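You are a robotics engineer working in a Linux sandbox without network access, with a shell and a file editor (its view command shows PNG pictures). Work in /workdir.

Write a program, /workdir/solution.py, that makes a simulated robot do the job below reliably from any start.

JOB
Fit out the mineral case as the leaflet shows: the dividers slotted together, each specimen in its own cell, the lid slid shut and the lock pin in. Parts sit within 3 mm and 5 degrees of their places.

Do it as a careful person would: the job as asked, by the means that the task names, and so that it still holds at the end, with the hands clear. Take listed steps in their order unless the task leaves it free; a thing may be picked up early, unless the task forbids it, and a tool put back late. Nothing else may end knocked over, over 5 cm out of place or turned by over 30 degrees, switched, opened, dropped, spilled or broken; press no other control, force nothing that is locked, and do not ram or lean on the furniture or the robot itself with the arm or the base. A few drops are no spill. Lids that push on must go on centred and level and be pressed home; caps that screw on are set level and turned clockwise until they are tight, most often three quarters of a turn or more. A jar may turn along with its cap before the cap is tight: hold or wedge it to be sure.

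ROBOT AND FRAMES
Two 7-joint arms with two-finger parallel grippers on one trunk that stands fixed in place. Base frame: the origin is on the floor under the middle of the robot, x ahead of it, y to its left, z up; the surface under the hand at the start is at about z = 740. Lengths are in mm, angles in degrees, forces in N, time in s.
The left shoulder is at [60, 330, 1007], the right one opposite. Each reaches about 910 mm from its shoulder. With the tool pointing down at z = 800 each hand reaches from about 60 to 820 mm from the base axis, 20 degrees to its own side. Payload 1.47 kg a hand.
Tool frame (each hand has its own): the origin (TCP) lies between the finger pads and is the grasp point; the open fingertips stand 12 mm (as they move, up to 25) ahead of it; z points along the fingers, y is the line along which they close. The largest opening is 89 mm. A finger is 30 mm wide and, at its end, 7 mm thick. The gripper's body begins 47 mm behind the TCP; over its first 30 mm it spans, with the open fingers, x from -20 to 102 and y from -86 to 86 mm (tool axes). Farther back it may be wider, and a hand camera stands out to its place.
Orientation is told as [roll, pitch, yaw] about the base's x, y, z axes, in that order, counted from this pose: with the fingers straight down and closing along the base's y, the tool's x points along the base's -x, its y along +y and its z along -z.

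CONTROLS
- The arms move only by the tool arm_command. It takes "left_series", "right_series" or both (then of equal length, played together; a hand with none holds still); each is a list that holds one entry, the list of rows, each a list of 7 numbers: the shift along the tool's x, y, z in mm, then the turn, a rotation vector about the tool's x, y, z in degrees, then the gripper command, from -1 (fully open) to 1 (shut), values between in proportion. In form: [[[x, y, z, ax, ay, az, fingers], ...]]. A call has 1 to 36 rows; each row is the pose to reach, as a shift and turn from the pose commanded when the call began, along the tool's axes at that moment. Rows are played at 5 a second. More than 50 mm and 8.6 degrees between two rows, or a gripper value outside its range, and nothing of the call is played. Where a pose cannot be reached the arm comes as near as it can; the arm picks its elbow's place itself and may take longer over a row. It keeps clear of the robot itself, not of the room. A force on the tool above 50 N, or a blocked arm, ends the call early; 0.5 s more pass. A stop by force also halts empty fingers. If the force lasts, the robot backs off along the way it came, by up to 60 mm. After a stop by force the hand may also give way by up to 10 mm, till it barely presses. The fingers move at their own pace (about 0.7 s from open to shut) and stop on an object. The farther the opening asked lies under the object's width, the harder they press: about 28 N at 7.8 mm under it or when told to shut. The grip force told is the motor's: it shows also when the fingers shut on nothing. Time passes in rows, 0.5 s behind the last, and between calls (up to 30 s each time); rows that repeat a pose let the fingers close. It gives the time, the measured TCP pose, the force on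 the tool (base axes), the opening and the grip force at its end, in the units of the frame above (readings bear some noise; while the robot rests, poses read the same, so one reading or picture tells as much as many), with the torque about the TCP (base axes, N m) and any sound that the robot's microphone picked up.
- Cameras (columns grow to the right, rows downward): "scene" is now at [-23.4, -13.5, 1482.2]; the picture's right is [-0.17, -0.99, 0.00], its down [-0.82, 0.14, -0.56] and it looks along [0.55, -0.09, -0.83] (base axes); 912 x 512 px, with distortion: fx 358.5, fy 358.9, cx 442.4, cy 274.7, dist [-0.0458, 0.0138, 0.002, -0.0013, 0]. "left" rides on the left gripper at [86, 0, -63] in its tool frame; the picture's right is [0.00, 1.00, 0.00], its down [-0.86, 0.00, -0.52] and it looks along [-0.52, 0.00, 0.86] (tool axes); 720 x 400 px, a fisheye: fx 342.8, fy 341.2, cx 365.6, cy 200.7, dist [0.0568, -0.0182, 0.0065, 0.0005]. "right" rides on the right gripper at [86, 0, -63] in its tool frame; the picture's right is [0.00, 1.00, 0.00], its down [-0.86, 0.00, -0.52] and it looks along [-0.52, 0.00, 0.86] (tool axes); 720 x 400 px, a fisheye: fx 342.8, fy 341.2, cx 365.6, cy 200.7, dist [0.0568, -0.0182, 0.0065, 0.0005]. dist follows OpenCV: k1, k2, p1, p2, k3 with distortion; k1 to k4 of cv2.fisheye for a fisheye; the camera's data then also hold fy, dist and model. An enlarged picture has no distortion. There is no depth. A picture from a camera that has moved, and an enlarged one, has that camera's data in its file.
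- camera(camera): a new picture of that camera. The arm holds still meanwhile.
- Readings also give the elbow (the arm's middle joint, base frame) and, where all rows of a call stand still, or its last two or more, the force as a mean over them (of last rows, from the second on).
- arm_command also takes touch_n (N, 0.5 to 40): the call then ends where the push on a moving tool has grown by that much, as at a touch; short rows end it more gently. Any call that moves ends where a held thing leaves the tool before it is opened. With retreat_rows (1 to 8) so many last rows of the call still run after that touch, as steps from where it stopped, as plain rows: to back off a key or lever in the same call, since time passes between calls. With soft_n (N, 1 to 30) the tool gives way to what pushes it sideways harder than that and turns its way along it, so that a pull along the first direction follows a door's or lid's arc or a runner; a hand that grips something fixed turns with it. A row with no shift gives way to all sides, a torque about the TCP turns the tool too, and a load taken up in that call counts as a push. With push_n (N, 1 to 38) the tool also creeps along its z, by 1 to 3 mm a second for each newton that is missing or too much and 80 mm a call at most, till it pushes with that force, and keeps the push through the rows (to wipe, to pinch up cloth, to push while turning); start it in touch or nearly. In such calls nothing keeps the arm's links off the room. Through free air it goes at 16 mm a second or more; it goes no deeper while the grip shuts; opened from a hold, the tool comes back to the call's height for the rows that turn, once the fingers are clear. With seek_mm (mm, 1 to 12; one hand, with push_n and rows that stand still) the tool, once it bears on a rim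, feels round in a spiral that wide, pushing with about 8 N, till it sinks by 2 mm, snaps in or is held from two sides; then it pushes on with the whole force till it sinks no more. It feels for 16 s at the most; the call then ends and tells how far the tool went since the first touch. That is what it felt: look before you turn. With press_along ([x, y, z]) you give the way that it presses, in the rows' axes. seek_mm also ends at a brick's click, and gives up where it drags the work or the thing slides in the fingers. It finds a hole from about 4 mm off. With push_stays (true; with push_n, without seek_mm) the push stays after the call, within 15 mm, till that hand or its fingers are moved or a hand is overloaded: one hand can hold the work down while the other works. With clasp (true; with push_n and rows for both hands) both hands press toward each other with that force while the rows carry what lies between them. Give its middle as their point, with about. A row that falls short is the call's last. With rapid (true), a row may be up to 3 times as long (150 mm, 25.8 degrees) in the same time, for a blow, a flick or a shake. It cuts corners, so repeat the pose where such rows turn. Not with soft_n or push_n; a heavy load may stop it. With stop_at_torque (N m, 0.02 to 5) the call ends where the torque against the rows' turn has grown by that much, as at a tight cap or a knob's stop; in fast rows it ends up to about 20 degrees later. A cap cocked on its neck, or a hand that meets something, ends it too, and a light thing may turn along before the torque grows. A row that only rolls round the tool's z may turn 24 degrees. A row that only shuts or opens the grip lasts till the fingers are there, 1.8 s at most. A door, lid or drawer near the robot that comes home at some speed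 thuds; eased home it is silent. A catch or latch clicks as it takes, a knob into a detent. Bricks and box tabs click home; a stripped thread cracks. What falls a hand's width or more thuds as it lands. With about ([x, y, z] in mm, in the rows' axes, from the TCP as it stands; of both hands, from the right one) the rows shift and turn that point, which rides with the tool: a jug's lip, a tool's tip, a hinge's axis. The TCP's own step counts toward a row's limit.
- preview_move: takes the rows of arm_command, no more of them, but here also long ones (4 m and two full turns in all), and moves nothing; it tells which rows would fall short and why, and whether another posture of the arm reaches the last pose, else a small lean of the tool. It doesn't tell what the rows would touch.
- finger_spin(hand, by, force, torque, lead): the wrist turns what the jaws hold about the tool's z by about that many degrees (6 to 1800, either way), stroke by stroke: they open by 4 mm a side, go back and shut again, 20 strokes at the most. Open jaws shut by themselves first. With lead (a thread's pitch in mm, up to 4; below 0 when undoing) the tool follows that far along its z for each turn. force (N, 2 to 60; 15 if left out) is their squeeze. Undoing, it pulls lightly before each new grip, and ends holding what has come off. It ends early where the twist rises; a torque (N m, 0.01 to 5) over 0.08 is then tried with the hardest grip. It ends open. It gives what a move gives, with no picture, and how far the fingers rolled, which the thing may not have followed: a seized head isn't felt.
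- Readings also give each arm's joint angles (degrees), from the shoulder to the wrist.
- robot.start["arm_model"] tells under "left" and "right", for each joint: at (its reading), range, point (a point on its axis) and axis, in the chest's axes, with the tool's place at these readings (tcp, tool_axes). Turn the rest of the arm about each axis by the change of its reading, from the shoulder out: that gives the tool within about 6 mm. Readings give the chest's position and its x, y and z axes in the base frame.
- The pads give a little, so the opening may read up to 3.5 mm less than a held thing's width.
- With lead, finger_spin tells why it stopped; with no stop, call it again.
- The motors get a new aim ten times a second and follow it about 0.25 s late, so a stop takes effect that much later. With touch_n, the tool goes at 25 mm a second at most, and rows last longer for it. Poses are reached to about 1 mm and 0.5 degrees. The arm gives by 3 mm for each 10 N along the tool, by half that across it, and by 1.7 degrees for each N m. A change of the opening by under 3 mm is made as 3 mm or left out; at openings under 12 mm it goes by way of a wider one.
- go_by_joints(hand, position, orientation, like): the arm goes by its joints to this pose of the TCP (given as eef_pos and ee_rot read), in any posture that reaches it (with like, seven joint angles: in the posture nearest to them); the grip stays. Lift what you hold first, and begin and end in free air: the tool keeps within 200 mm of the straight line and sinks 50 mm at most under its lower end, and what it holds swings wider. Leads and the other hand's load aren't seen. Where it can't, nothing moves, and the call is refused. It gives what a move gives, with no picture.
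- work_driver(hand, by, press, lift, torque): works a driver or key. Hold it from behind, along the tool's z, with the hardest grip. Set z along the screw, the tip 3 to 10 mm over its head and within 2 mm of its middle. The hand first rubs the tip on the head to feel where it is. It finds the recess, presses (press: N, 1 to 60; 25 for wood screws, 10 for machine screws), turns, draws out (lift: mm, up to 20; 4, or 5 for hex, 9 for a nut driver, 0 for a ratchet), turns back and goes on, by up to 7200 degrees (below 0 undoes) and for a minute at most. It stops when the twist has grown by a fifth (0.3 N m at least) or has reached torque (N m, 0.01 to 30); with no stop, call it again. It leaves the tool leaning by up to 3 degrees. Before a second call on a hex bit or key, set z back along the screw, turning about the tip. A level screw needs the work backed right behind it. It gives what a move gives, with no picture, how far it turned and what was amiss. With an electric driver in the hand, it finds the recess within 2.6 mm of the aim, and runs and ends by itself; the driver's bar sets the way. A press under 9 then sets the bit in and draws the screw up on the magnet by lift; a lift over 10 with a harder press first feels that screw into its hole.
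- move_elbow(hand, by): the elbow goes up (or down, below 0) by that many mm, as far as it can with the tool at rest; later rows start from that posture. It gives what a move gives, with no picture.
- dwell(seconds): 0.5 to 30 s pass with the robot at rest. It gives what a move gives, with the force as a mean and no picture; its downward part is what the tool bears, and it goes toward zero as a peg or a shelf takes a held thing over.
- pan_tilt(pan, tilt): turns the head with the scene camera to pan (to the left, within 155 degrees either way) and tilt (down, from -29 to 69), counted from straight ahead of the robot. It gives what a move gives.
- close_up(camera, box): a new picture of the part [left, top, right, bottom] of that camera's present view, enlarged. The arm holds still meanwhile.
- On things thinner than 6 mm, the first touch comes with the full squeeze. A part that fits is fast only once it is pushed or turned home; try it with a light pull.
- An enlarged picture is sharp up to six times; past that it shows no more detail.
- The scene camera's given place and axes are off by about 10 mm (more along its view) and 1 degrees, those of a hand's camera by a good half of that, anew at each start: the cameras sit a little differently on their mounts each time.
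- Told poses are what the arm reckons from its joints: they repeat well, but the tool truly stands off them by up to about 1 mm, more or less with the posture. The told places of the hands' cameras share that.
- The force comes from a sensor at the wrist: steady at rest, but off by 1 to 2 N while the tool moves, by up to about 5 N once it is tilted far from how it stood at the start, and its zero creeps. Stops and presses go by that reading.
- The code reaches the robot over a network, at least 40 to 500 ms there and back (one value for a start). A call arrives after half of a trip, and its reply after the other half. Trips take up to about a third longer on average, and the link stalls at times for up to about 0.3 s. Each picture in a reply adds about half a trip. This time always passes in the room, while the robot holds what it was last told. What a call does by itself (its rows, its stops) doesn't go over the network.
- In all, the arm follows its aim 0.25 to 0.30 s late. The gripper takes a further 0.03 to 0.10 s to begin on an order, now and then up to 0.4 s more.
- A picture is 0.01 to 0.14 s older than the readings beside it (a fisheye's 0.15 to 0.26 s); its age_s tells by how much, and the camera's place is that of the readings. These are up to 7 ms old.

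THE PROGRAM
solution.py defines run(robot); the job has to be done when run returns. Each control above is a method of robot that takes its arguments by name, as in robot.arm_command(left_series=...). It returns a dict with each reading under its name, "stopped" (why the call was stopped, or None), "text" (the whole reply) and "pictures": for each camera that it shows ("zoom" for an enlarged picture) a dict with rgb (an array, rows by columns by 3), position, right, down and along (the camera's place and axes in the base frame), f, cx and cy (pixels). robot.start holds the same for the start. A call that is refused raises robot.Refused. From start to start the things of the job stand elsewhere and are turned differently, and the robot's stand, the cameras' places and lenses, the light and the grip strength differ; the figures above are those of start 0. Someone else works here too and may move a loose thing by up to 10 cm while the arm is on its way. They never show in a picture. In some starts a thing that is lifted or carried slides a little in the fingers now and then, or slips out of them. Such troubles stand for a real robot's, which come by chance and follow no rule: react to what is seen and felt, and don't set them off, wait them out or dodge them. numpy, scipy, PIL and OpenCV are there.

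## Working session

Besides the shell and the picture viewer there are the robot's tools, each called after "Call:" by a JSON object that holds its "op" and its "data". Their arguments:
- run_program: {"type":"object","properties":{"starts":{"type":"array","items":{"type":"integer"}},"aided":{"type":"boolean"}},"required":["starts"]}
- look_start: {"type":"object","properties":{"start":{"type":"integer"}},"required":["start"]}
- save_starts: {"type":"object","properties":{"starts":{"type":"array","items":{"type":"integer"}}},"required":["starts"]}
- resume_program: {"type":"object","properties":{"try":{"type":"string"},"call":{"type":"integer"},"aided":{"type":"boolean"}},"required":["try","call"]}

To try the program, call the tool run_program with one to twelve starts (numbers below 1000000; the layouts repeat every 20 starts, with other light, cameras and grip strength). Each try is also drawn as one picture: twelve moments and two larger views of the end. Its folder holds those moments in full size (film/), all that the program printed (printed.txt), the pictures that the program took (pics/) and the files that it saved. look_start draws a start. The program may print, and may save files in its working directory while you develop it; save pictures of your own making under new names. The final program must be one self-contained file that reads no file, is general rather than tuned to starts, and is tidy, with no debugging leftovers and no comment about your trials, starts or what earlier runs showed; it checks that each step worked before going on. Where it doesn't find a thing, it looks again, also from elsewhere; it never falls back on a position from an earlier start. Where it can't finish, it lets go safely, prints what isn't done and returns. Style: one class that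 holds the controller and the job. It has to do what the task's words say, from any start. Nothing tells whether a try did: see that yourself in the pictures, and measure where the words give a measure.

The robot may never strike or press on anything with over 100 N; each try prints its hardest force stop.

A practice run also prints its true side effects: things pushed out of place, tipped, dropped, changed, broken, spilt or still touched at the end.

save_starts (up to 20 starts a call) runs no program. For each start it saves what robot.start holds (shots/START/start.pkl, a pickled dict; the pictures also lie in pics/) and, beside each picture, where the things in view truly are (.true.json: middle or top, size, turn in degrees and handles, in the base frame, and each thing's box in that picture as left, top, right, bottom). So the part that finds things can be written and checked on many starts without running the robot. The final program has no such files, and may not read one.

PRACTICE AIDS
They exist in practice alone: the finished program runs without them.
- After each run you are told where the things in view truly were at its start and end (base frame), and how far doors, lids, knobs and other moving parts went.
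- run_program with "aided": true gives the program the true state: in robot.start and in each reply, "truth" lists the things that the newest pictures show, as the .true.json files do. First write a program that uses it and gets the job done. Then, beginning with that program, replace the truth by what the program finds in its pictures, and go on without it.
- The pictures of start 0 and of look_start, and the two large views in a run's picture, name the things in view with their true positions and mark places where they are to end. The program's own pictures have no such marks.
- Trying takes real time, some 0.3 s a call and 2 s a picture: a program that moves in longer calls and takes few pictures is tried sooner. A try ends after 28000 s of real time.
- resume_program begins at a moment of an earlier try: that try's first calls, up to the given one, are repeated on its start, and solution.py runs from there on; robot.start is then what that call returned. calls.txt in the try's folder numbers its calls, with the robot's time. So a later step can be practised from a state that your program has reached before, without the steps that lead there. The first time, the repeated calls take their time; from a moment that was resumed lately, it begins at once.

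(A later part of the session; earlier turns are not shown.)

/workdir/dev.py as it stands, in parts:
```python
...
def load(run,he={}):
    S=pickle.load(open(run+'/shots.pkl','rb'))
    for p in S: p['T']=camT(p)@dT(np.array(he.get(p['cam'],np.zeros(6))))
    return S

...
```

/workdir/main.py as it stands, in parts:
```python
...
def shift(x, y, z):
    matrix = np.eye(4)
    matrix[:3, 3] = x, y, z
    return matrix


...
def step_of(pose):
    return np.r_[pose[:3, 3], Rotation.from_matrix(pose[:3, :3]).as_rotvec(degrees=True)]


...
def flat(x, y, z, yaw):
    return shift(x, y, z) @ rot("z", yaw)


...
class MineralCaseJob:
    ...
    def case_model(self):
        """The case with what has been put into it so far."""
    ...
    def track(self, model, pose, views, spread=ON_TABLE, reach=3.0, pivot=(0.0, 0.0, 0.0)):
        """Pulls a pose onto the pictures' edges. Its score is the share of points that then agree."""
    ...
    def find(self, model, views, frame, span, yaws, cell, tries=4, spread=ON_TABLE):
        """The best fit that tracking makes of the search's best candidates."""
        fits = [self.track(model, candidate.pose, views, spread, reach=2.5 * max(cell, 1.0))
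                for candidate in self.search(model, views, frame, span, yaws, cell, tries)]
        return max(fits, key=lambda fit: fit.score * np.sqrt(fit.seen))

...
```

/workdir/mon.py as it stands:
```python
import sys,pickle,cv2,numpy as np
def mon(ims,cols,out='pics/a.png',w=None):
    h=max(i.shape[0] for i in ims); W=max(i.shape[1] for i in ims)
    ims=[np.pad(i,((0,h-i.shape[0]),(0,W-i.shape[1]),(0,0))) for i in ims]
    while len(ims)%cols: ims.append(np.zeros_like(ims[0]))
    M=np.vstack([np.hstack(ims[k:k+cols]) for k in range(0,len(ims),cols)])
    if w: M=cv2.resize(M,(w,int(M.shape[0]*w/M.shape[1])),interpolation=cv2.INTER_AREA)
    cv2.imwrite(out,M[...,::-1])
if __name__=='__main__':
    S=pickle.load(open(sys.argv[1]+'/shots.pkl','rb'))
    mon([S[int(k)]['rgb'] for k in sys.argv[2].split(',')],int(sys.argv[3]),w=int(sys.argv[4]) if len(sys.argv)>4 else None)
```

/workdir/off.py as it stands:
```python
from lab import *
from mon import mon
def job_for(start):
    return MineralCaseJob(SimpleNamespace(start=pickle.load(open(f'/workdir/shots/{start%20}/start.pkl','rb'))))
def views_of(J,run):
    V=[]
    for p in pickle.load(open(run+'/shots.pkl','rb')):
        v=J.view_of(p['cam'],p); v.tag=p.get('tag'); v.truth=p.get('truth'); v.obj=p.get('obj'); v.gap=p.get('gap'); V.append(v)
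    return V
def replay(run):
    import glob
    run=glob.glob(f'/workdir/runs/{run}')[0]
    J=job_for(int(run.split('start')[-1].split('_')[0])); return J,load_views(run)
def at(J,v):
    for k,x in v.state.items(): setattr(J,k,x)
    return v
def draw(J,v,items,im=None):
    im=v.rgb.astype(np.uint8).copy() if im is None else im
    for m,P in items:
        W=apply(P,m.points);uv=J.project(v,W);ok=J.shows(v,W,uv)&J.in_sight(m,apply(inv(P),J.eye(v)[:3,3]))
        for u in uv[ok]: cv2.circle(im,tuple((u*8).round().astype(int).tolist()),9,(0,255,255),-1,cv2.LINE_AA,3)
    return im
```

```bash
cd /workdir; echo; cat runs/018_start3/log.txt | cut -c1-220 | head -80
```

```text
   ===== prepare () after call 0 real 0
#1 t3.5 go_by_joints hand=left position=[200.0, 640.0, 1050.0] -> [199.7, 639.8, 1050.2] [0.0, 0.1, -120.1] F[0.3, 0.0, 0.1] gap 88.7 q[-65, -27, 0, 129, 0, 78, -6]  
#2 t7.8 go_by_joints hand=right position=[250.0, -560.0, 1050.0] -> [249.8, -559.7, 1049.4] [0.0, 0.1, -179.9] F[0.0, -0.2, -0.2] gap 88.7 q[-1, -46, -34, 134, -23, 87, -25]  
#3 t9.0 pan_tilt pan=-6.0 tilt=54.0 -> [249.9, -559.6, 1049.5] [0.1, 0.1, -179.9] F[-0.1, 0.0, -0.1] gap 88.7 q[-1, -46, -34, 134, -23, 87, -25]  
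#4 camera scene
#5 close_up scene
#6 close_up scene
#7 close_up scene
#8 close_up scene
#9 close_up scene
#10 close_up scene
#11 camera scene
#12 t15.1 go_by_joints hand=right position=[400.0, -330.0, 1000.0] -> [399.3, -330.7, 999.7] [-0.1, 0.0, 179.8] F[0.0, 0.0, 0.0] gap 88.7 q[0, -27, 0, 137, 0, 70, 0]  
#13 t16.6  right=4 -> [405.3, -167.2, 940.4] [0.2, -0.2, -163.5] F[0.2, 0.2, -0.4] gap 88.7 q[11, -15, 13, 137, 4, 58, 6]  
#14 close_up right
   find <genexpr> (430.0 -238.1 738.3 | yaw 94.75 tilt 1.0) moved [-13.6  -6.6  -1.7   0.7  -0.8   0.7] score 0.72/566
   find <genexpr> (430.1 -239.4 738.2 | yaw -85.22 tilt 1.1) moved [14.9  6.6 -1.8 -0.8  0.8  0.8] score 0.89/566
#15 t20.2  right=4 -> [444.5, -297.6, 939.3] [-0.1, 0.2, -166.2] F[0.1, 0.2, -0.3] gap 88.7 q[3, -14, 2, 137, 1, 58, -10]  
#16 close_up right
   find <genexpr> (430.4 -240.7 740.5 | yaw -85.55 tilt 1.1) moved [ 1.3  0.2  0.5 -0.7  0.8 -0.3] score 0.93/502
#17 t23.6  right=11 -> [430.3, -241.5, 899.3] [0.1, 0.1, 113.2] F[0.1, -0.2, -0.1] gap 88.7 q[-2, -12, 16, 141, 4, 51, 77]  
#18 close_up right
   find <genexpr> (432.2 -236.5 739.4 | yaw -85.36 tilt 1.0) moved [-4.1  2.1 -0.6  0.5  0.8  0.2] score 0.89/546
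#19 t29.1  right=21 -> [431.8, -236.9, 901.1] [0.3, 0.1, -85.8] F[-0.1, 0.0, -0.3] gap 88.7 q[14, -12, 0, 141, 0, 50, -80]  
#20 close_up right
   find <genexpr> (434.4 -242.0 740.0 | yaw -85.63 tilt 1.0) moved [ 5.7  1.8 -0.  -0.8 -0.6 -0.3] score 0.91/566
#21 t32.6  right=11 -> [435.4, -242.5, 869.6] [-0.3, 0.2, -167.0] F[0.1, 0.3, -0.2] gap 88.7 q[7, -8, 6, 143, 2, 45, -1]  
#22 close_up right
   find <genexpr> (431.0 -241.3 739.9 | yaw -85.46 tilt 1.0) moved [-1.  -3.4 -0.1 -0.7  0.7  0.2] score 0.93/441
   camera right [-3.52 -0.66 -1.43  0.5   0.67  0.4  -0.15] (433.9 -239.5 740.0 | yaw -85.45 tilt 0.0)
   track <genexpr> (433.7 -238.4 739.5 | yaw -85.45 tilt 0.0) moved [-1.1 -0.1 -0.5  0.   0.   0. ] score 0.80/566
   track <genexpr> (434.1 -239.8 740.3 | yaw -85.45 tilt 0.0) moved [0.3 0.2 0.3 0.  0.  0. ] score 0.91/502
   track <genexpr> (434.0 -239.4 739.8 | yaw -85.45 tilt 0.0) moved [-0.1  0.1 -0.2  0.   0.   0. ] score 0.87/547
   track <genexpr> (433.8 -238.8 740.4 | yaw -85.45 tilt 0.0) moved [-0.7 -0.1  0.4  0.   0.   0. ] score 0.86/566
   track <genexpr> (433.8 -239.7 740.2 | yaw -85.45 tilt 0.0) moved [ 0.2 -0.1  0.2  0.   0.   0. ] score 0.92/449
#23 t35.0  right=4 -> [399.4, -331.1, 1000.8] [-0.2, 0.2, -179.7] F[0.1, -0.1, -0.1] gap 88.7 q[0, -27, 0, 137, 0, 70, 0]  
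#24 t36.5 go_by_joints hand=right position=[250.0, -560.0, 1050.0] -> [248.9, -559.1, 1050.1] [-0.2, 0.2, -179.9] F[-0.1, -0.2, -0.3] gap 88.7 q[-1, -46, -34, 134, -23, 87, -25]  
#25 camera scene
#26 t39.1 go_by_joints hand=left position=[400.0, 330.0, 1000.0] -> [399.9, 329.3, 1000.1] [-0.1, -0.2, 179.9] F[0.2, -0.2, 0.2] gap 88.7 q[0, -26, 0, 137, 0, 70, 0]  
#27 t42.7  left=13 -> [485.3, -205.9, 941.7] [-0.4, 0.1, 123.4] F[0.0, -0.5, 0.8] gap 88.7 q[41, 52, 23, 47, -19, 84, 2]  
#28 close_up left
   find <genexpr> (426.4 -242.3 741.9 | yaw -84.78 tilt 0.6) moved [ 2.2 -7.7  1.9 -0.6 -0.1  0.7] score 0.61/501
   find <genexpr> (424.4 -239.1 741.9 | yaw 95.59 tilt 2.0) moved [ 1.1  9.4  1.9 -1.9  0.4  1. ] score 0.55/501
#29 t45.3  left=3 -> [376.8, -274.5, 940.8] [-0.1, 0.1, 122.8] F[0.3, -0.3, 0.3] gap 88.7 q[52, 51, 24, 49, -19, 83, 12]  
#30 close_up left
   find <genexpr> (426.7 -239.4 743.5 | yaw -85.29 tilt 1.1) moved [-2.9  0.5  3.5 -0.3  1.  -0.5] score 0.70/555
#31 t48.7  left=10 -> [427.1, -239.3, 900.2] [-0.1, 0.1, 42.8] F[0.1, -0.2, 0.4] gap 88.7 q[39, 52, 35, 58, -28, 77, -68]  
#32 close_up left
   find <genexpr> (438.2 -237.9 740.7 | yaw -84.58 tilt 0.8) moved [-0.6 11.6  0.7  0.6  0.5  0.7] score 0.59/564
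#33 t54.2  left=21 -> [426.9, -239.1, 900.2] [-0.1, -0.1, -157.0] F[0.2, -0.3, 0.5] gap 88.7 q[52, 48, 10, 58, -8, 74, 84]  
#34 close_up left
   find <genexpr> (433.4 -249.4 737.9 | yaw -85.00 tilt 0.7) moved [10.6  5.9 -2.1 -0.4 -0.5  0.3] score 0.65/558
#35 t57.7  left=11 -> [433.9, -249.6, 869.5] [-0.3, 0.0, 122.5] F[0.0, -0.4, 0.0] gap 88.7 q[46, 54, 22, 55, -18, 74, 7]  
#36 close_up left
   find <genexpr> (426.8 -240.3 742.6 | yaw -84.97 tilt 0.1) moved [-9.7 -5.9  2.6 -0.1  0.1  0. ] score 0.63/525
   camera left [-4.4  -2.95 -2.77  0.12 -0.45  0.78  2.27] (433.3 -239.7 740.0 | yaw -86.03 tilt 0.0)
   track <genexpr> (434.0 -239.3 741.1 | yaw -86.03 tilt 0.0) moved [-0.3  0.7  1.1  0.   0.  -0. ] score 0.61/502
   track <genexpr> (433.7 -239.6 741.4 | yaw -86.03 tilt 0.0) moved [-0.   0.5  1.4  0.   0.  -0. ] score 0.69/558
   track <genexpr> (433.3 -239.9 739.6 | yaw -86.03 tilt 0.0) moved [ 0.2  0.  -0.4  0.   0.  -0. ] score 0.52/566
#37 t59.8  left=3 -> [482.5, -207.1, 939.6] [0.2, 0.0, 123.2] F[0.1, -0.5, 0.5] gap 88.7 q[42, 51, 22, 48, -17, 83, 1]  
#38 close_up left
   find <genexpr> (426.5 -242.7 742.2 | yaw -84.75 tilt 0.2) moved [ 2.5 -7.   2.2 -0.2  0.1  1.3] score 0.62/502
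   find <genexpr> (424.4 -227.2 741.0 | yaw 95.46 tilt 0.7) moved [13.1  8.   1.   0.6  0.3  1.5] score 0.52/502
#39 t62.5  left=3 -> [375.4, -274.8, 939.1] [-0.4, 0.0, 122.8] F[0.1, -0.3, 0.4] gap 88.7 q[53, 51, 22, 49, -17, 83, 12]  
#40 close_up left
   find <genexpr> (428.0 -239.7 740.8 | yaw -84.76 tilt 0.2) moved [-2.8  1.8  0.8  0.  -0.2 -0. ] score 0.62/557
#41 t66.1  left=11 -> [428.2, -239.6, 899.8] [0.0, 0.1, 42.6] F[0.5, -0.3, 0.2] gap 88.7 q[39, 52, 36, 57, -29, 78, -68]  
#42 close_up left
   find <genexpr> (439.0 -237.8 740.9 | yaw -84.56 tilt 0.6) moved [-0.8 11.1  0.9  0.5  0.3  0.2] score 0.60/563
#43 t71.6  left=21 -> [427.8, -239.6, 899.4] [0.0, -0.1, -157.2] F[0.4, -0.3, 0.4] gap 88.7 q[52, 48, 9, 58, -7, 74, 83]  
#44 close_up left
   find <genexpr> (434.2 -249.5 738.3 | yaw -84.98 tilt 0.5) moved [10.3  5.2 -1.7 -0.3 -0.4 -0.2] score 0.63/558
#45 t75.1  left=11 -> [433.7, -249.5, 869.8] [-0.2, 0.2, 123.0] F[0.1, -0.4, 0.2] gap 88.7 q[47, 54, 21, 55, -18, 74, 7]  
#46 close_up left
   find <genexpr> (432.1 -240.7 740.6 | yaw -84.65 tilt 0.9) moved [-8.9 -1.3  0.6 -0.6  0.6  0.3] score 0.55/534
   TROUBLE the left camera does not see the case
#47 t77.0  left=3 -> [433.8, -249.5, 870.0] [-0.3, 0.2, 123.1] F[0.5, -0.3, 0.1] gap 88.7 q[47, 54, 21, 55, -18, 74, 8]  
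#48 t78.7  left=5 -> [434.2, -249.5, 930.3] [-0.2, 0.2, 123.1] F[0.6, -0.2, 0.6] gap 88.7 q[48, 53, 21, 45, -17, 83, 6]  
#49 t82.0 go_by_joints hand=left position=[200.0, 640.0, 1050.0] -> [199.9, 640.2, 1049.6] [0.0, -0.1, -120.3] F[0.5, -0.2, 0.3] gap 88.7 q[-66, -27, 0, 129, 0, 78, -6]  
#50 t82.9 go_by_joints hand=right position=[250.0, -560.0, 1050.0] -> [250.3, -559.4, 1050.0] [-0.1, 0.0, -179.8] F[0.1, -0.3, -0.1] gap 88.7 q[-1, -46, -34, 134, -23, 87, -25]  
```

```bash
cd /workdir && cat > t11.py <<'E'
from off import *
J,V=replay('018_start3')
v1=at(J,V[22]); a=draw(J,v1,[(J.case_model(),flat(433.9,-239.5,740,-85.45))])
v=at(J,V[36]); m=J.case_model()
f=J.find(m,[v],flat(433.9,-239.5,740,-85.45),35.,np.arange(-4,4.1,1),1.5,4,NEARLY_LEVEL)
print(f.score,v.focal,v.rgb.shape)
mon([v1.rgb.astype(np.uint8),v.rgb.astype(np.uint8),draw(J,v,[(m,f.pose)]),V[30].rgb.astype(np.uint8)],2)
E
python3 t11.py
```

```text
0.6076190476190476 [285. 285.] (720, 720, 3)
```

View /workdir/pics/a.png

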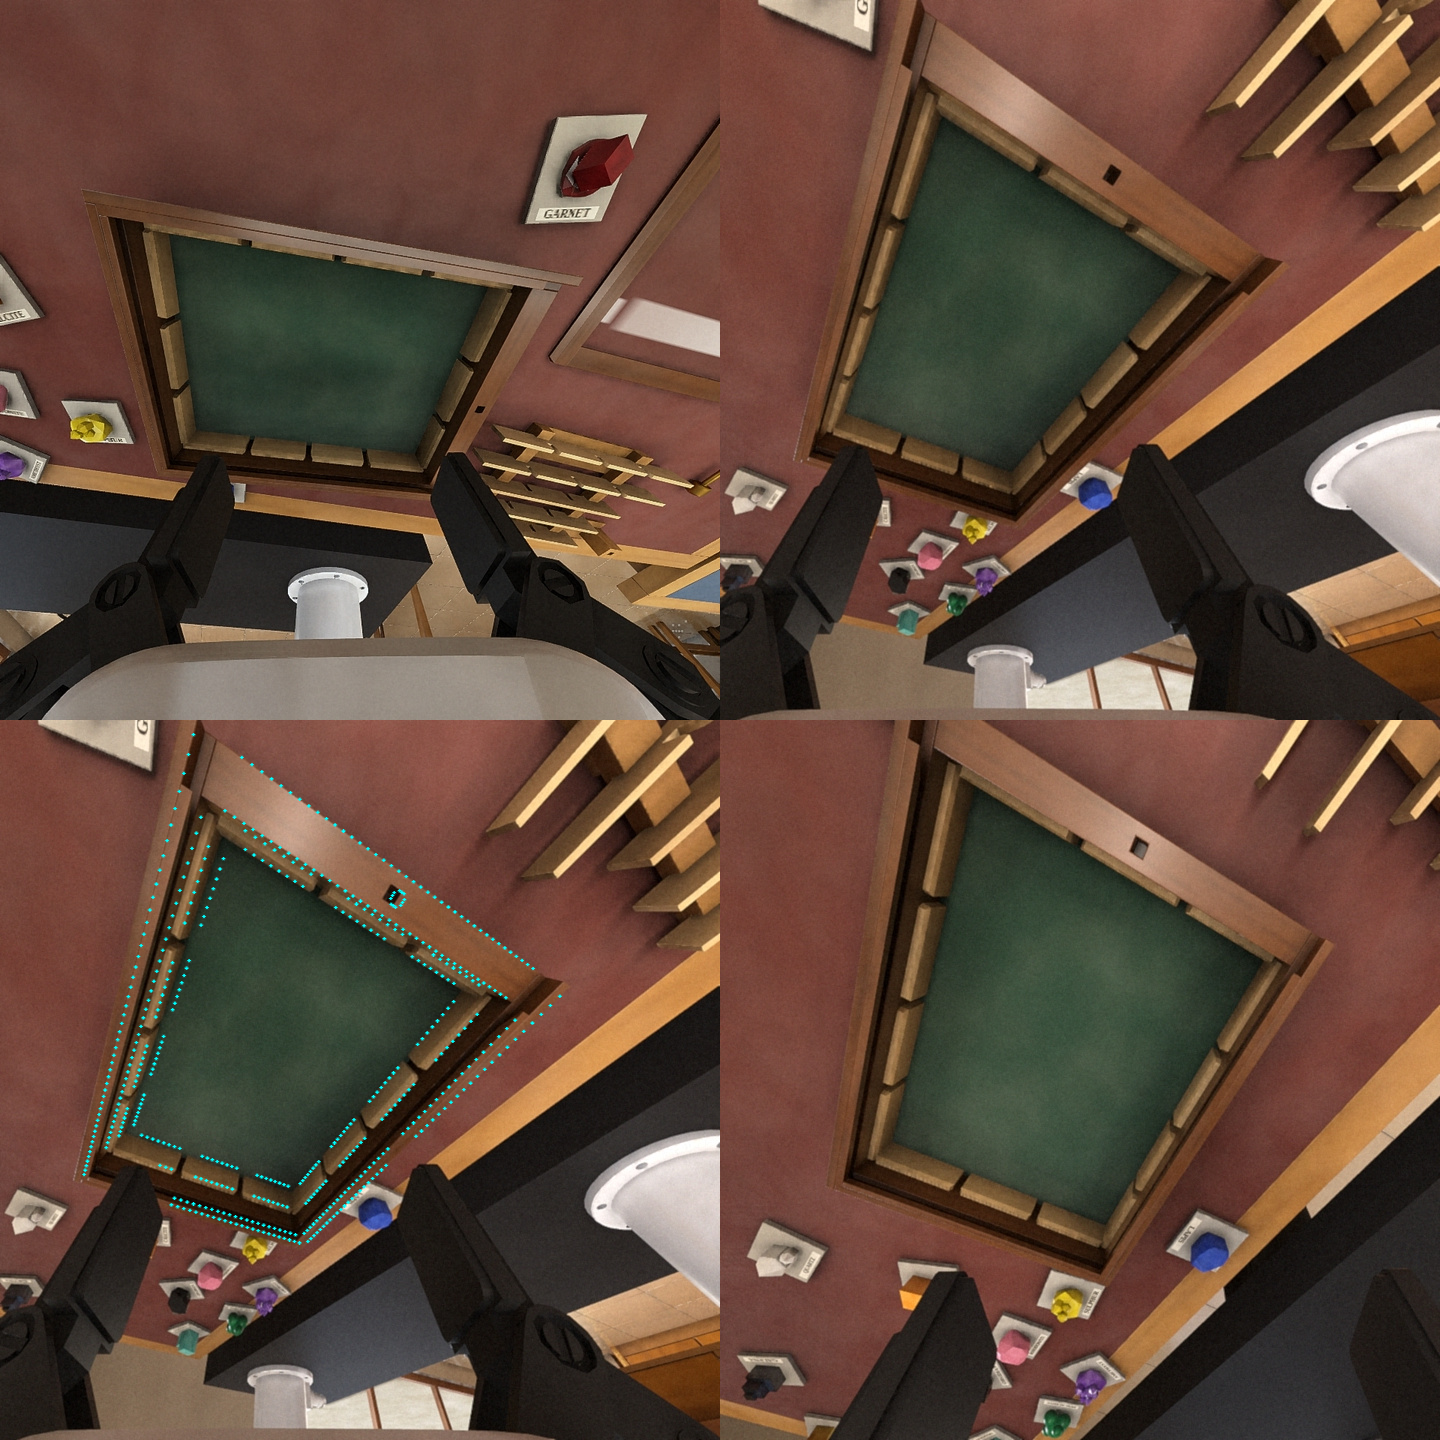

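```bash
cd /workdir && cat > t11.py <<'E'
from off import *
J,V=replay('018_start3')
m=J.case_model(); C=flat(433.9,-239.5,740,-85.45)
for n in (28,30,32,34,36):
    v=at(J,V[n]); out=[]
    for dx in (-6,-3,0,3,6):
      for dy in (-6,-3,0,3,6):
        f=J.track(m,C@shift(dx,dy,0),[v],(10,10,10,3,3,10),3.)
        f=J.track(m,f.pose,[v],(10,10,10,3,3,10),2.)
        out.append((f.score,step_of(inv(C)@f.pose).round(1).tolist()))
    print(n,v.focal,v.centre,sorted(out)[-1])
S=pickle.load(open('shots/3/start.pkl','rb'))
for c in('left','right'): print({k:x for k,x in S['pictures'][c].items() if k!='rgb'})
v=at(J,V[36]); im=v.rgb.astype(np.uint8)
mon([cv2.resize(im[:360,150:600],None,fx=3,fy=3,interpolation=cv2.INTER_CUBIC)],1)
E
python3 t11.py
```

```text
28 [374.2 374.2] [186.1 427.7] (np.float64(0.7225548902195609), [1.3, -5.3, 4.7, -0.5, 0.1, 0.6])
30 [429.4 429.4] [442.7 425.7] (np.float64(0.8321299638989169), [-0.3, -6.6, 5.1, -0.5, 0.2, 0.4])
32 [305.2 305.2] [363.5 387.2] (np.float64(0.599290780141844), [-1.3, 4.5, 0.7, 0.6, 0.5, 0.9])
34 [321.9 321.9] [305.5 406.8] (np.float64(0.7055655296229802), [5.8, -5.6, 2.9, 0.4, -0.5, 0.6])
36 [285. 285.] [272.6 362. ] (np.float64(0.6204933586337761), [0.2, -7.2, 2.5, -0.2, 0.1, 0.4])
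{'position': array([ 417.2,    5.9, 1109.9]), 'right': array([-0.,  1., -0.]), 'down': array([0.86, 0.  , 0.52]), 'along': array([ 0.52, -0.  , -0.86]), 'f': 342.8, 'cx': 365.6, 'cy': 200.7, 'fy': 341.2, 'dist': array([ 0.06, -0.02,  0.01,  0.  ]), 'model': 'fisheye', 'age_s': 0.155}
{'position': array([ 373.1, -447.4, 1070.9]), 'right': array([-0.,  1., -0.]), 'down': array([0.86, 0.  , 0.52]), 'along': array([ 0.52, -0.  , -0.86]), 'f': 342.8, 'cx': 365.6, 'cy': 200.7, 'fy': 341.2, 'dist': array([ 0.06, -0.02,  0.01,  0.  ]), 'model': 'fisheye', 'age_s': 0.187}
```

View /workdir/pics/a.png

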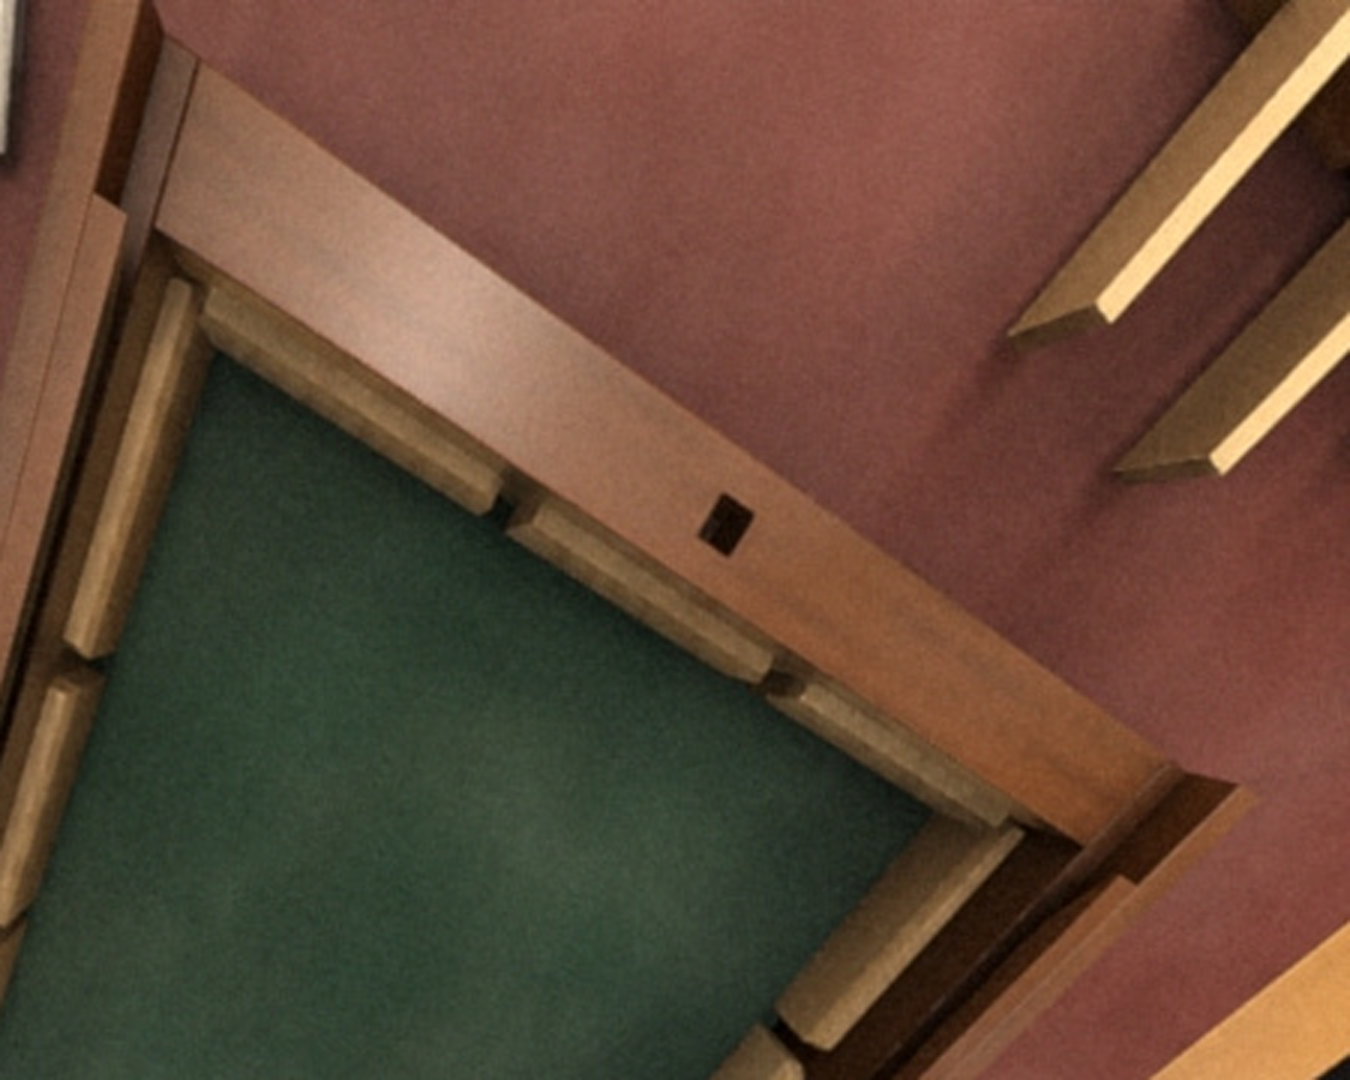

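```bash
cd /workdir && cat > t11.py <<'E'
from off import *
J,V=replay('018_start3')
m=J.case_model(); C=flat(433.9,-239.5,740,-85.45)
for n in (28,30,32,34,36):
    v=at(J,V[n]); out=[]
    for dz in (-12,-8,-4,0,4,8,12):
        f=J.find(m,[v],C@shift(0,0,dz),25.,np.arange(-2,2.1,1),1.5,4,NEARLY_LEVEL)
        f=J.track(m,f.pose,[v],(10,10,10,3,3,10),2.)
        out.append((round(f.score,2),dz,step_of(inv(C)@f.pose).round(1).tolist()))
    print(n,sorted(out)[-2:])
E
time python3 t11.py
```

```text
28 [(np.float64(0.85), 4, [0.4, -3.0, 7.6, -0.4, 0.2, 0.5]), (np.float64(0.85), 12, [0.4, -3.0, 7.6, -0.4, 0.2, 0.5])]
30 [(np.float64(0.83), 8, [-0.3, -6.6, 5.1, -0.5, 0.2, 0.4]), (np.float64(0.83), 12, [-0.3, -6.6, 5.1, -0.5, 0.2, 0.4])]
32 [(np.float64(0.81), 8, [-3.0, -0.7, 6.5, 0.1, 0.5, 0.7]), (np.float64(0.81), 12, [-3.0, -0.7, 6.5, 0.1, 0.5, 0.7])]
34 [(np.float64(0.85), 4, [3.1, -1.6, 6.7, -0.3, -0.3, 0.5]), (np.float64(0.85), 8, [3.1, -1.6, 6.7, -0.3, -0.3, 0.5])]
36 [(np.float64(0.83), 12, [-0.6, -3.4, 6.5, -0.4, 0.1, 0.5]), (np.float64(0.84), 8, [-0.6, -3.4, 6.6, -0.4, 0.1, 0.5])]
real	0m14.620s
user	0m14.098s
sys	0m0.426s
```

```bash
cd /workdir && grep -v '^#[0-9]* c' runs/018_start8/log.txt | cut -c1-200 | sed -n '14,110p' | grep -v genexpr
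```

```text
#21 t30.2  right=10 -> [535.2, -153.6, 870.2] [-0.1, 0.0, -159.4] F[0.0, 0.1, 0.3] gap 88.8 q[10, 14, 11, 117, -3, 50, 2]  
   camera right [ 3.17  1.2   4.89 -0.76 -0.49 -0.4   0.23] (535.8 -159.3 740.0 | yaw -87.75 tilt 0.0)
#23 t32.8  right=6 -> [400.0, -331.1, 1000.9] [-0.1, 0.1, 180.0] F[0.1, 0.1, 0.3] gap 88.8 q[-1, -27, 1, 137, 0, 70, -1]  
#24 t35.1 go_by_joints hand=right position=[250.0, -560.0, 1050.0] -> [250.6, -559.1, 1049.5] [0.2, 0.1, -179.8] F[0.2, 0.0, 0.0] gap 88.8 q[-1, -46, -33, 134, -23, 87, -25]  
#26 t37.4 go_by_joints hand=left position=[400.0, 330.0, 1000.0] -> [400.2, 329.3, 999.9] [0.0, -0.2, 179.8] F[-0.1, -0.1, 0.2] gap 88.8 q[0, -26, 0, 137, 0, 70, 0]  
#27 t40.2  left=11 -> [556.9, -91.6, 937.2] [0.0, 10.1, 134.5] F[0.2, 0.3, 0.1] gap 88.8 q[24, 31, 20, 84, -11, 56, 1]  
#29 t43.5  left=3 -> [498.1, -191.9, 940.9] [-0.2, 0.0, 134.8] F[0.0, -0.3, 0.1] gap 88.8 q[41, 50, 19, 49, -15, 83, 10]  
#31 t47.6  left=11 -> [538.8, -151.1, 899.4] [-0.2, -0.2, 55.2] F[0.0, -0.1, 0.2] gap 88.8 q[29, 51, 30, 58, -24, 76, -69]  
#33 t53.0  left=20 -> [544.0, -159.9, 899.6] [-0.2, -0.2, -145.3] F[-0.2, 0.0, -0.2] gap 88.8 q[44, 52, 3, 51, -2, 77, 81]  
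#35 t56.4  left=11 -> [528.3, -154.4, 870.6] [0.0, 0.0, 133.7] F[-0.2, -0.2, 0.5] gap 88.8 q[35, 48, 19, 64, -15, 70, 7]  
   camera left [ 6.89 -3.27 -4.44 -0.19  0.07  0.51  0.73] (536.3 -158.5 740.0 | yaw -87.97 tilt 0.0)
#37 t60.1  left=12 -> [397.8, 329.9, 999.6] [0.3, 0.0, -179.8] F[0.6, -0.3, 0.0] gap 88.8 q[1, -27, -1, 137, 0, 70, 0]  
#38 t62.4 go_by_joints hand=left position=[200.0, 640.0, 1050.0] -> [199.9, 640.3, 1050.1] [-0.1, 0.0, -119.9] F[0.0, -0.2, 0.1] gap 88.8 q[-66, -27, 0, 129, 0, 78, -6]  
   find prepare (542.3 -156.7 755.8 | yaw -87.01 tilt 0.2) moved [-1.6  6.  15.8  0.2  0.1  1. ] score 0.92/448
   camera scene [-8.65  9.75 10.62 -0.19  0.66  0.7  -0.03] (536.3 -158.5 740.0 | yaw -87.97 tilt 0.0)
   find survey (536.3 -158.4 740.0 | yaw -87.95 tilt 0.0) moved [-0.1  0.   0.   0.   0.   0. ] score 0.90/1271
   SURVEY (536.3 -158.5 740.0 | yaw -87.97 tilt 0.0) {'long': [[476.0, -446.0]], 'pin': [[375.0, -295.0]], 'lid': [[642.0, -455.0]], 'short': [[417.0, -433.0]], 'lapis': [[394.0, -31.0]], 'amazonite':
   ===== seat_divider (0,) after call 46 real 86
#48 t79.1 go_by_joints hand=right position=[400.0, -330.0, 1000.0] -> [399.8, -330.6, 1000.0] [0.0, 0.1, -179.8] F[0.0, 0.2, -0.2] gap 88.8 q[0, -27, 0, 137, 0, 70, 0]  
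#49 t83.1  right=13 -> [466.7, -479.3, 887.6] [0.3, 0.2, 76.3] F[0.2, 0.2, 0.3] gap 17.6 q[-19, -1, -1, 132, 0, 49, 84]  
   find inspect (476.9 -446.8 747.2 | yaw 76.89 tilt 0.0) moved [ 0.  -1.4  0.2  0.   0.   0.4] score 1.00/158
#51 t84.6  right=3 -> [468.8, -478.7, 803.1] [-0.1, -0.2, 76.9] F[0.0, 0.4, 0.3] gap 17.6 q[-19, 10, -1, 136, 1, 35, 82]  
#52 t86.7  right=7 touch_n=5.0 -> [468.8, -479.0, 778.3] [-0.2, -0.2, 76.9] F[0.3, 0.4, 0.1] gap 17.6 q[-19, 13, -1, 136, 1, 30, 82]  
   feel grasp left 0.0
#53 t88.3  right=3 -> [468.8, -479.0, 778.3] [-0.2, -0.2, 76.9] F[0.3, 0.4, 0.0] gap 4.0 q[-19, 13, -1, 136, 1, 30, 82]  
#54 t89.7  right=4 -> [468.1, -478.8, 803.5] [-0.2, -0.2, 76.9] F[0.1, 0.3, 0.3] gap 4.0 q[-19, 9, -1, 136, 1, 34, 82]  
#55 t96.0  right=28 -> [561.6, -124.9, 831.7] [0.1, 0.1, -88.1] F[0.1, 0.4, 0.2] gap 4.0 q[-5, 26, 30, 110, -17, 48, -58]  
#56 t97.0 dwell seconds=0.5 -> [561.8, -124.9, 831.8] [0.1, 0.1, -88.2] F[0.2, 0.5, 0.2] gap 4.0 q[-5, 26, 29, 110, -17, 48, -58]  
   track refit_case (537.1 -158.7 740.3 | yaw -87.81 tilt 0.0) moved [0.3 0.7 0.3 0.  0.  0.2] score 0.93/261
   track measure (562.0 -155.2 800.8 | yaw -88.14 tilt 0.2) moved [-3.4  0.   0.   0.  -0.  -0. ] score 1.00/12
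#58 t98.0  right=1 -> [563.6, -124.1, 826.1] [0.1, 0.1, -87.7] F[0.2, 0.0, 0.1] gap 4.0 q[-4, 27, 29, 109, -17, 48, -58]  
#59 t101.7  right=18 touch_n=6.0 -> [564.1, -124.5, 789.9] [0.1, -0.4, -87.7] F[0.3, 0.4, 0.6] gap 4.0 q[-3, 31, 27, 110, -20, 44, -56] STOP stopped in row 15 (right hand): the force on the tool chang
   feel seat_divider left 16.0
#60 t103.3  right=8 touch_n=20.0 -> [564.4, -124.4, 789.4] [0.1, 0.1, -87.7] F[0.1, 0.6, 0.1] gap 4.0 q[-3, 31, 27, 110, -20, 43, -57] STOP stopped in row 6 (right hand): the force on the tool changed
   feel seat_divider left 19.5
#61 t105.0  right=5 -> [562.7, -128.7, 830.9] [0.0, 0.3, -87.8] F[0.1, 0.7, -0.1] gap 4.0 q[-5, 26, 29, 110, -16, 48, -59]  
#62 t106.2 dwell seconds=0.5 -> [562.3, -128.8, 830.3] [0.0, 0.3, -87.8] F[0.0, 0.6, 0.1] gap 4.0 q[-5, 26, 29, 110, -16, 48, -59]  
   track refit_case (536.9 -158.8 740.4 | yaw -87.82 tilt 0.0) moved [ 0.1 -0.2  0.4  0.   0.  -0. ] score 0.88/278
   track measure (562.4 -156.4 799.1 | yaw -87.75 tilt 0.2) moved [-2.4 -0.   0.   0.   0.  -0. ] score 1.00/12
#64 t107.2  right=1 -> [563.4, -126.7, 826.1] [-0.1, 0.3, -87.8] F[0.3, 0.5, 0.5] gap 4.0 q[-4, 27, 29, 110, -17, 48, -59]  
#65 t110.9  right=18 touch_n=6.0 -> [564.2, -126.6, 788.9] [0.0, 0.0, -87.8] F[0.0, 0.1, 0.3] gap 4.0 q[-3, 31, 27, 110, -20, 43, -57] STOP stopped in row 16 (right hand): the force on the tool change
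   feel seat_divider left 15.0
#66 t112.7  right=8 touch_n=20.0 -> [564.2, -126.5, 788.7] [0.0, 0.0, -87.8] F[0.1, 0.4, 0.1] gap 4.0 q[-3, 31, 27, 110, -20, 43, -57] STOP stopped in row 6 (right hand): the force on the tool changed
   feel seat_divider left 18.8
#67 t114.3  right=5 -> [562.5, -132.3, 830.0] [0.0, 0.0, -87.8] F[-0.1, 0.4, -0.4] gap 4.0 q[-5, 26, 29, 110, -16, 48, -60]  
#68 t115.4 dwell seconds=0.5 -> [562.5, -132.4, 829.9] [0.0, 0.0, -87.8] F[0.2, 0.4, 0.3] gap 4.0 q[-5, 26, 29, 110, -16, 48, -60]  
   track refit_case (536.8 -158.8 740.3 | yaw -87.82 tilt 0.0) moved [-0.  -0.1  0.3  0.   0.   0. ] score 0.94/254
   track measure (562.2 -157.4 798.9 | yaw -87.80 tilt 0.0) moved [-2.7  0.   0.   0.   0.  -0. ] score 0.83/12
#70 t116.4  right=1 -> [563.7, -129.9, 826.1] [-0.1, 0.0, -87.8] F[0.2, 0.2, -0.3] gap 4.0 q[-4, 27, 29, 110, -17, 48, -59]  
#71 t120.1  right=18 touch_n=6.0 -> [564.2, -129.1, 788.6] [0.0, 0.0, -87.8] F[-0.1, 0.5, 0.4] gap 4.0 q[-3, 31, 27, 110, -20, 43, -57] STOP stopped in row 16 (right hand): the force on the tool chang
   feel seat_divider left 14.7
#72 t121.9  right=8 touch_n=20.0 -> [564.5, -128.9, 788.3] [0.0, 0.0, -87.8] F[0.4, 0.7, 0.0] gap 4.0 q[-3, 31, 26, 110, -20, 43, -57] STOP stopped in row 6 (right hand): the force on the tool changed
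   feel seat_divider left 18.4
#73 t128.3  right=29 -> [467.8, -480.6, 824.2] [0.0, -0.1, 77.0] F[0.3, 0.5, 0.2] gap 4.0 q[-17, 7, -4, 135, 1, 38, 82]  
#74 t131.0  right=10 touch_n=4.0 -> [467.4, -480.9, 786.6] [0.0, -0.1, 76.9] F[-0.3, 0.5, 1.2] gap 4.0 q[-17, 12, -4, 136, 2, 32, 82]  
   feel set_down left 0.0
#75 t132.1  right=4 touch_n=3.0 -> [467.4, -481.1, 786.5] [0.0, -0.1, 76.9] F[-0.1, 0.5, -0.1] gap 4.0 q[-17, 12, -4, 136, 2, 32, 82] STOP stopped in row 2 (right hand): the force on the tool changed 
   feel set_down left 10.5
#76 t133.5  right=3 -> [467.4, -481.0, 786.5] [0.0, -0.1, 76.9] F[0.0, 0.5, 0.2] gap 14.1 q[-17, 12, -4, 136, 2, 32, 82]  
#77 t135.1  right=5 -> [467.0, -480.2, 846.7] [0.0, -0.1, 77.0] F[0.1, 0.6, 0.3] gap 14.1 q[-16, 4, -4, 134, 0, 42, 82]  
#78 t138.3  right=13 -> [400.7, -329.1, 1000.1] [-0.1, -0.2, 179.9] F[-0.3, 0.8, 0.1] gap 14.1 q[2, -26, -2, 136, -1, 70, 1]  
#79 t139.8 go_by_joints hand=right position=[250.0, -560.0, 1050.0] -> [248.7, -560.5, 1049.5] [0.0, 0.1, 179.9] F[-0.2, 0.7, -0.2] gap 14.1 q[-1, -46, -34, 134, -24, 87, -25]  
   find survey (536.4 -158.3 740.0 | yaw -87.95 tilt 0.0) moved [-0.5 -0.4  0.   0.   0.  -0.1] score 0.92/1270
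   SURVEY (536.8 -158.8 740.0 | yaw -87.82 tilt 0.0) {'long': [[504.0, -454.0]], 'pin': [[375.0, -295.0]], 'lid': [[642.0, -455.0]], 'short': [[446.0, -439.0]], 'lapis': [[394.0, -31.0]], 'amazonite':
#88 t155.3 go_by_joints hand=right position=[400.0, -330.0, 1000.0] -> [399.8, -329.1, 1000.0] [0.3, 0.0, 179.8] F[-0.3, 0.1, 0.6] gap 14.1 q[0, -27, 0, 137, 0, 70, 1]  
#89 t158.5  right=13 -> [496.4, -487.9, 887.0] [0.0, -0.5, 76.4] F[-0.1, 0.8, 0.8] gap 18.1 q[-17, 5, -3, 125, 1, 50, 83]  
   find inspect (505.2 -452.9 747.0 | yaw 76.87 tilt 0.0) moved [ 1.3 -0.9 -0.   0.   0.   0.4] score 1.00/158
#91 t160.0  right=3 -> [496.1, -484.5, 803.2] [0.0, 0.0, 77.2] F[0.1, 0.5, 0.4] gap 18.1 q[-17, 14, -3, 130, 1, 36, 83]  
#92 t162.2  right=7 touch_n=5.0 -> [496.5, -484.8, 782.2] [0.0, 0.0, 77.2] F[0.0, 0.8, 0.5] gap 18.1 q[-17, 17, -3, 130, 1, 33, 82] STOP stopped in row 7 (right hand): the force on the tool changed by
   feel grasp left 4.5
   TROUBLE the fingers met something on their way down
#93 t163.6  right=3 -> [496.5, -484.8, 782.2] [0.0, 0.0, 77.2] F[0.1, 0.7, -0.1] gap 26.0 q[-17, 17, -3, 130, 1, 33, 82]  
#94 t165.2  right=5 -> [495.9, -485.0, 842.0] [-0.1, 0.0, 77.2] F[0.0, 0.5, 0.2] gap 26.0 q[-16, 9, -3, 128, 1, 43, 83]  
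#95 t168.7  right=14 -> [401.0, -329.3, 999.9] [0.1, -0.1, 179.8] F[0.6, 0.0, 0.1] gap 26.0 q[0, -26, 0, 137, 0, 70, 0]  
#96 t170.3 go_by_joints hand=right position=[250.0, -560.0, 1050.0] -> [249.5, -560.5, 1050.0] [0.0, 0.0, 179.9] F[-0.1, 0.4, 0.3] gap 26.0 q[-1, -46, -34, 134, -24, 87, -25]  
   find survey (536.4 -158.3 740.0 | yaw -87.96 tilt 0.0) moved [-0.5 -0.4  0.   0.   0.  -0.1] score 0.91/1271
   SURVEY (536.8 -158.8 740.0 | yaw -87.82 tilt 0.0) {'long': [[504.0, -454.0]], 'pin': [[375.0, -295.0]], 'lid': [[642.0, -455.0]], 'short': [[417.0, -432.0]], 'lapis': [[394.0, -31.0]], 'amazonite':
#105 t186.6 go_by_joints hand=right position=[400.0, -330.0, 1000.0] -> [398.9, -331.0, 999.8] [0.0, 0.2, 179.8] F[-0.2, 0.8, 0.0] gap 26.0 q[0, -27, 0, 137, 0, 70, 0]  
#106 t190.6  right=13 -> [496.8, -485.7, 887.7] [0.4, 0.0, 76.8] F[-0.2, 0.3, 0.3] gap 18.1 q[-17, 5, -2, 125, 0, 51, 83]  
```

```bash
cd /workdir && cat > t11.py <<'E'
from off import *
J,V=replay('018_start8')
ims=[]
for n in (57,63,69):
    v=at(J,V[n]); 
    held=v.tool@inv(DIVIDER_GRIP['long'])
    ims.append(v.rgb.astype(np.uint8))
ims.append(V[50].rgb.astype(np.uint8))
mon(ims,2)
E
time python3 t11.py; sed -n 1,60p e2.py
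```

```text
from lab import *
from e1 import setup
def held_box(J,h): return apply(J.aim[h],[(92,0,11),(-50,0,11),(20,70,40),(20,-70,40)])
def divider(J,k,start):
    h='right'; kind,seat=DIVIDER_SEATS[k]; m=J.models[kind]; half=DIVIDER_LENGTH[kind]/2
    grip=tool_at(75-half,0,DIVIDER_HEIGHT+11,0)
    if kind=='short': seat=seat@rot('z',180)
    if abs(J.roll(h,J.case@seat@grip))>100: seat=seat@rot('z',180)
    J.travel(h,shift(0,0,110)@start@grip,860,gap=18)
    v=J.look(h,apply(start,m.points)); f=J.find(m,[v],start,8,[-1,0,1],1.0); J.log('rack',start,f.pose,f.score,f.seen)
    G=f.pose@grip; J.move(h,shift(0,0,20)@G); J.log('left',J.feel(h,G,5,4)); J.set_gap(h,0)
    held=inv(grip)
    J.move(h,shift(0,0,25)@G,stride=6)
    goal=J.case@seat@inv(held)
    J.travel(h,shift(0,0,52)@goal@shift(-6,0,0),840,stride=30)
    v=J.look(h,held_box(J,h),0)
    end=J.edge_model([((-half,1.2,0),(-half,-1.2,0),0.2)],[],1)
    f=J.track(end,v.tool@held,[v],(10,0,0,0,0,0),5); J.log('in hand',step_of(inv(v.tool@held)@f.pose),f.score,f.seen)
    c=J.track(J.case_model(),J.case,[v],ON_TABLE,2.0); J.log('case',step_of(inv(J.case)@c.pose),c.score,c.seen)
    J.case=c.pose; held=inv(v.tool)@f.pose; goal=J.case@seat@inv(held)
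    J.move(h,shift(0,0,48)@goal); J.look(h,held_box(J,h),0)
    J.feel(h,shift(0,0,-4)@goal,6,4); J.log('down',step_of(inv(goal)@J.aim[h]))
    J.look(h,held_box(J,h),0)
    J.set_gap(h,14); J.move(h,shift(0,0,100)@goal,stride=20)
    J.seated.append(k)
    v=J.look(h,apply(J.case,J.case_model().points)); f=J.track(m,J.case@seat,[v],(3,3,3,0.5,3,3),2.5,(0,0,20)); J.log('seated',step_of(inv(J.case@seat)@f.pose),f.score,f.seen)
def run(robot):
    J=Lab(robot); setup(J)
    D=[flat(*a['centre'][:2],TABLE+7,a['yaw']) for a in sorted(J.robot.start['truth'],key=lambda a:-a['centre'][0]) if 'divider' in a['name']]
    for k,P in enumerate(D): divider(J,k,P)
real	0m1.000s
user	0m0.906s
sys	0m0.171s
```

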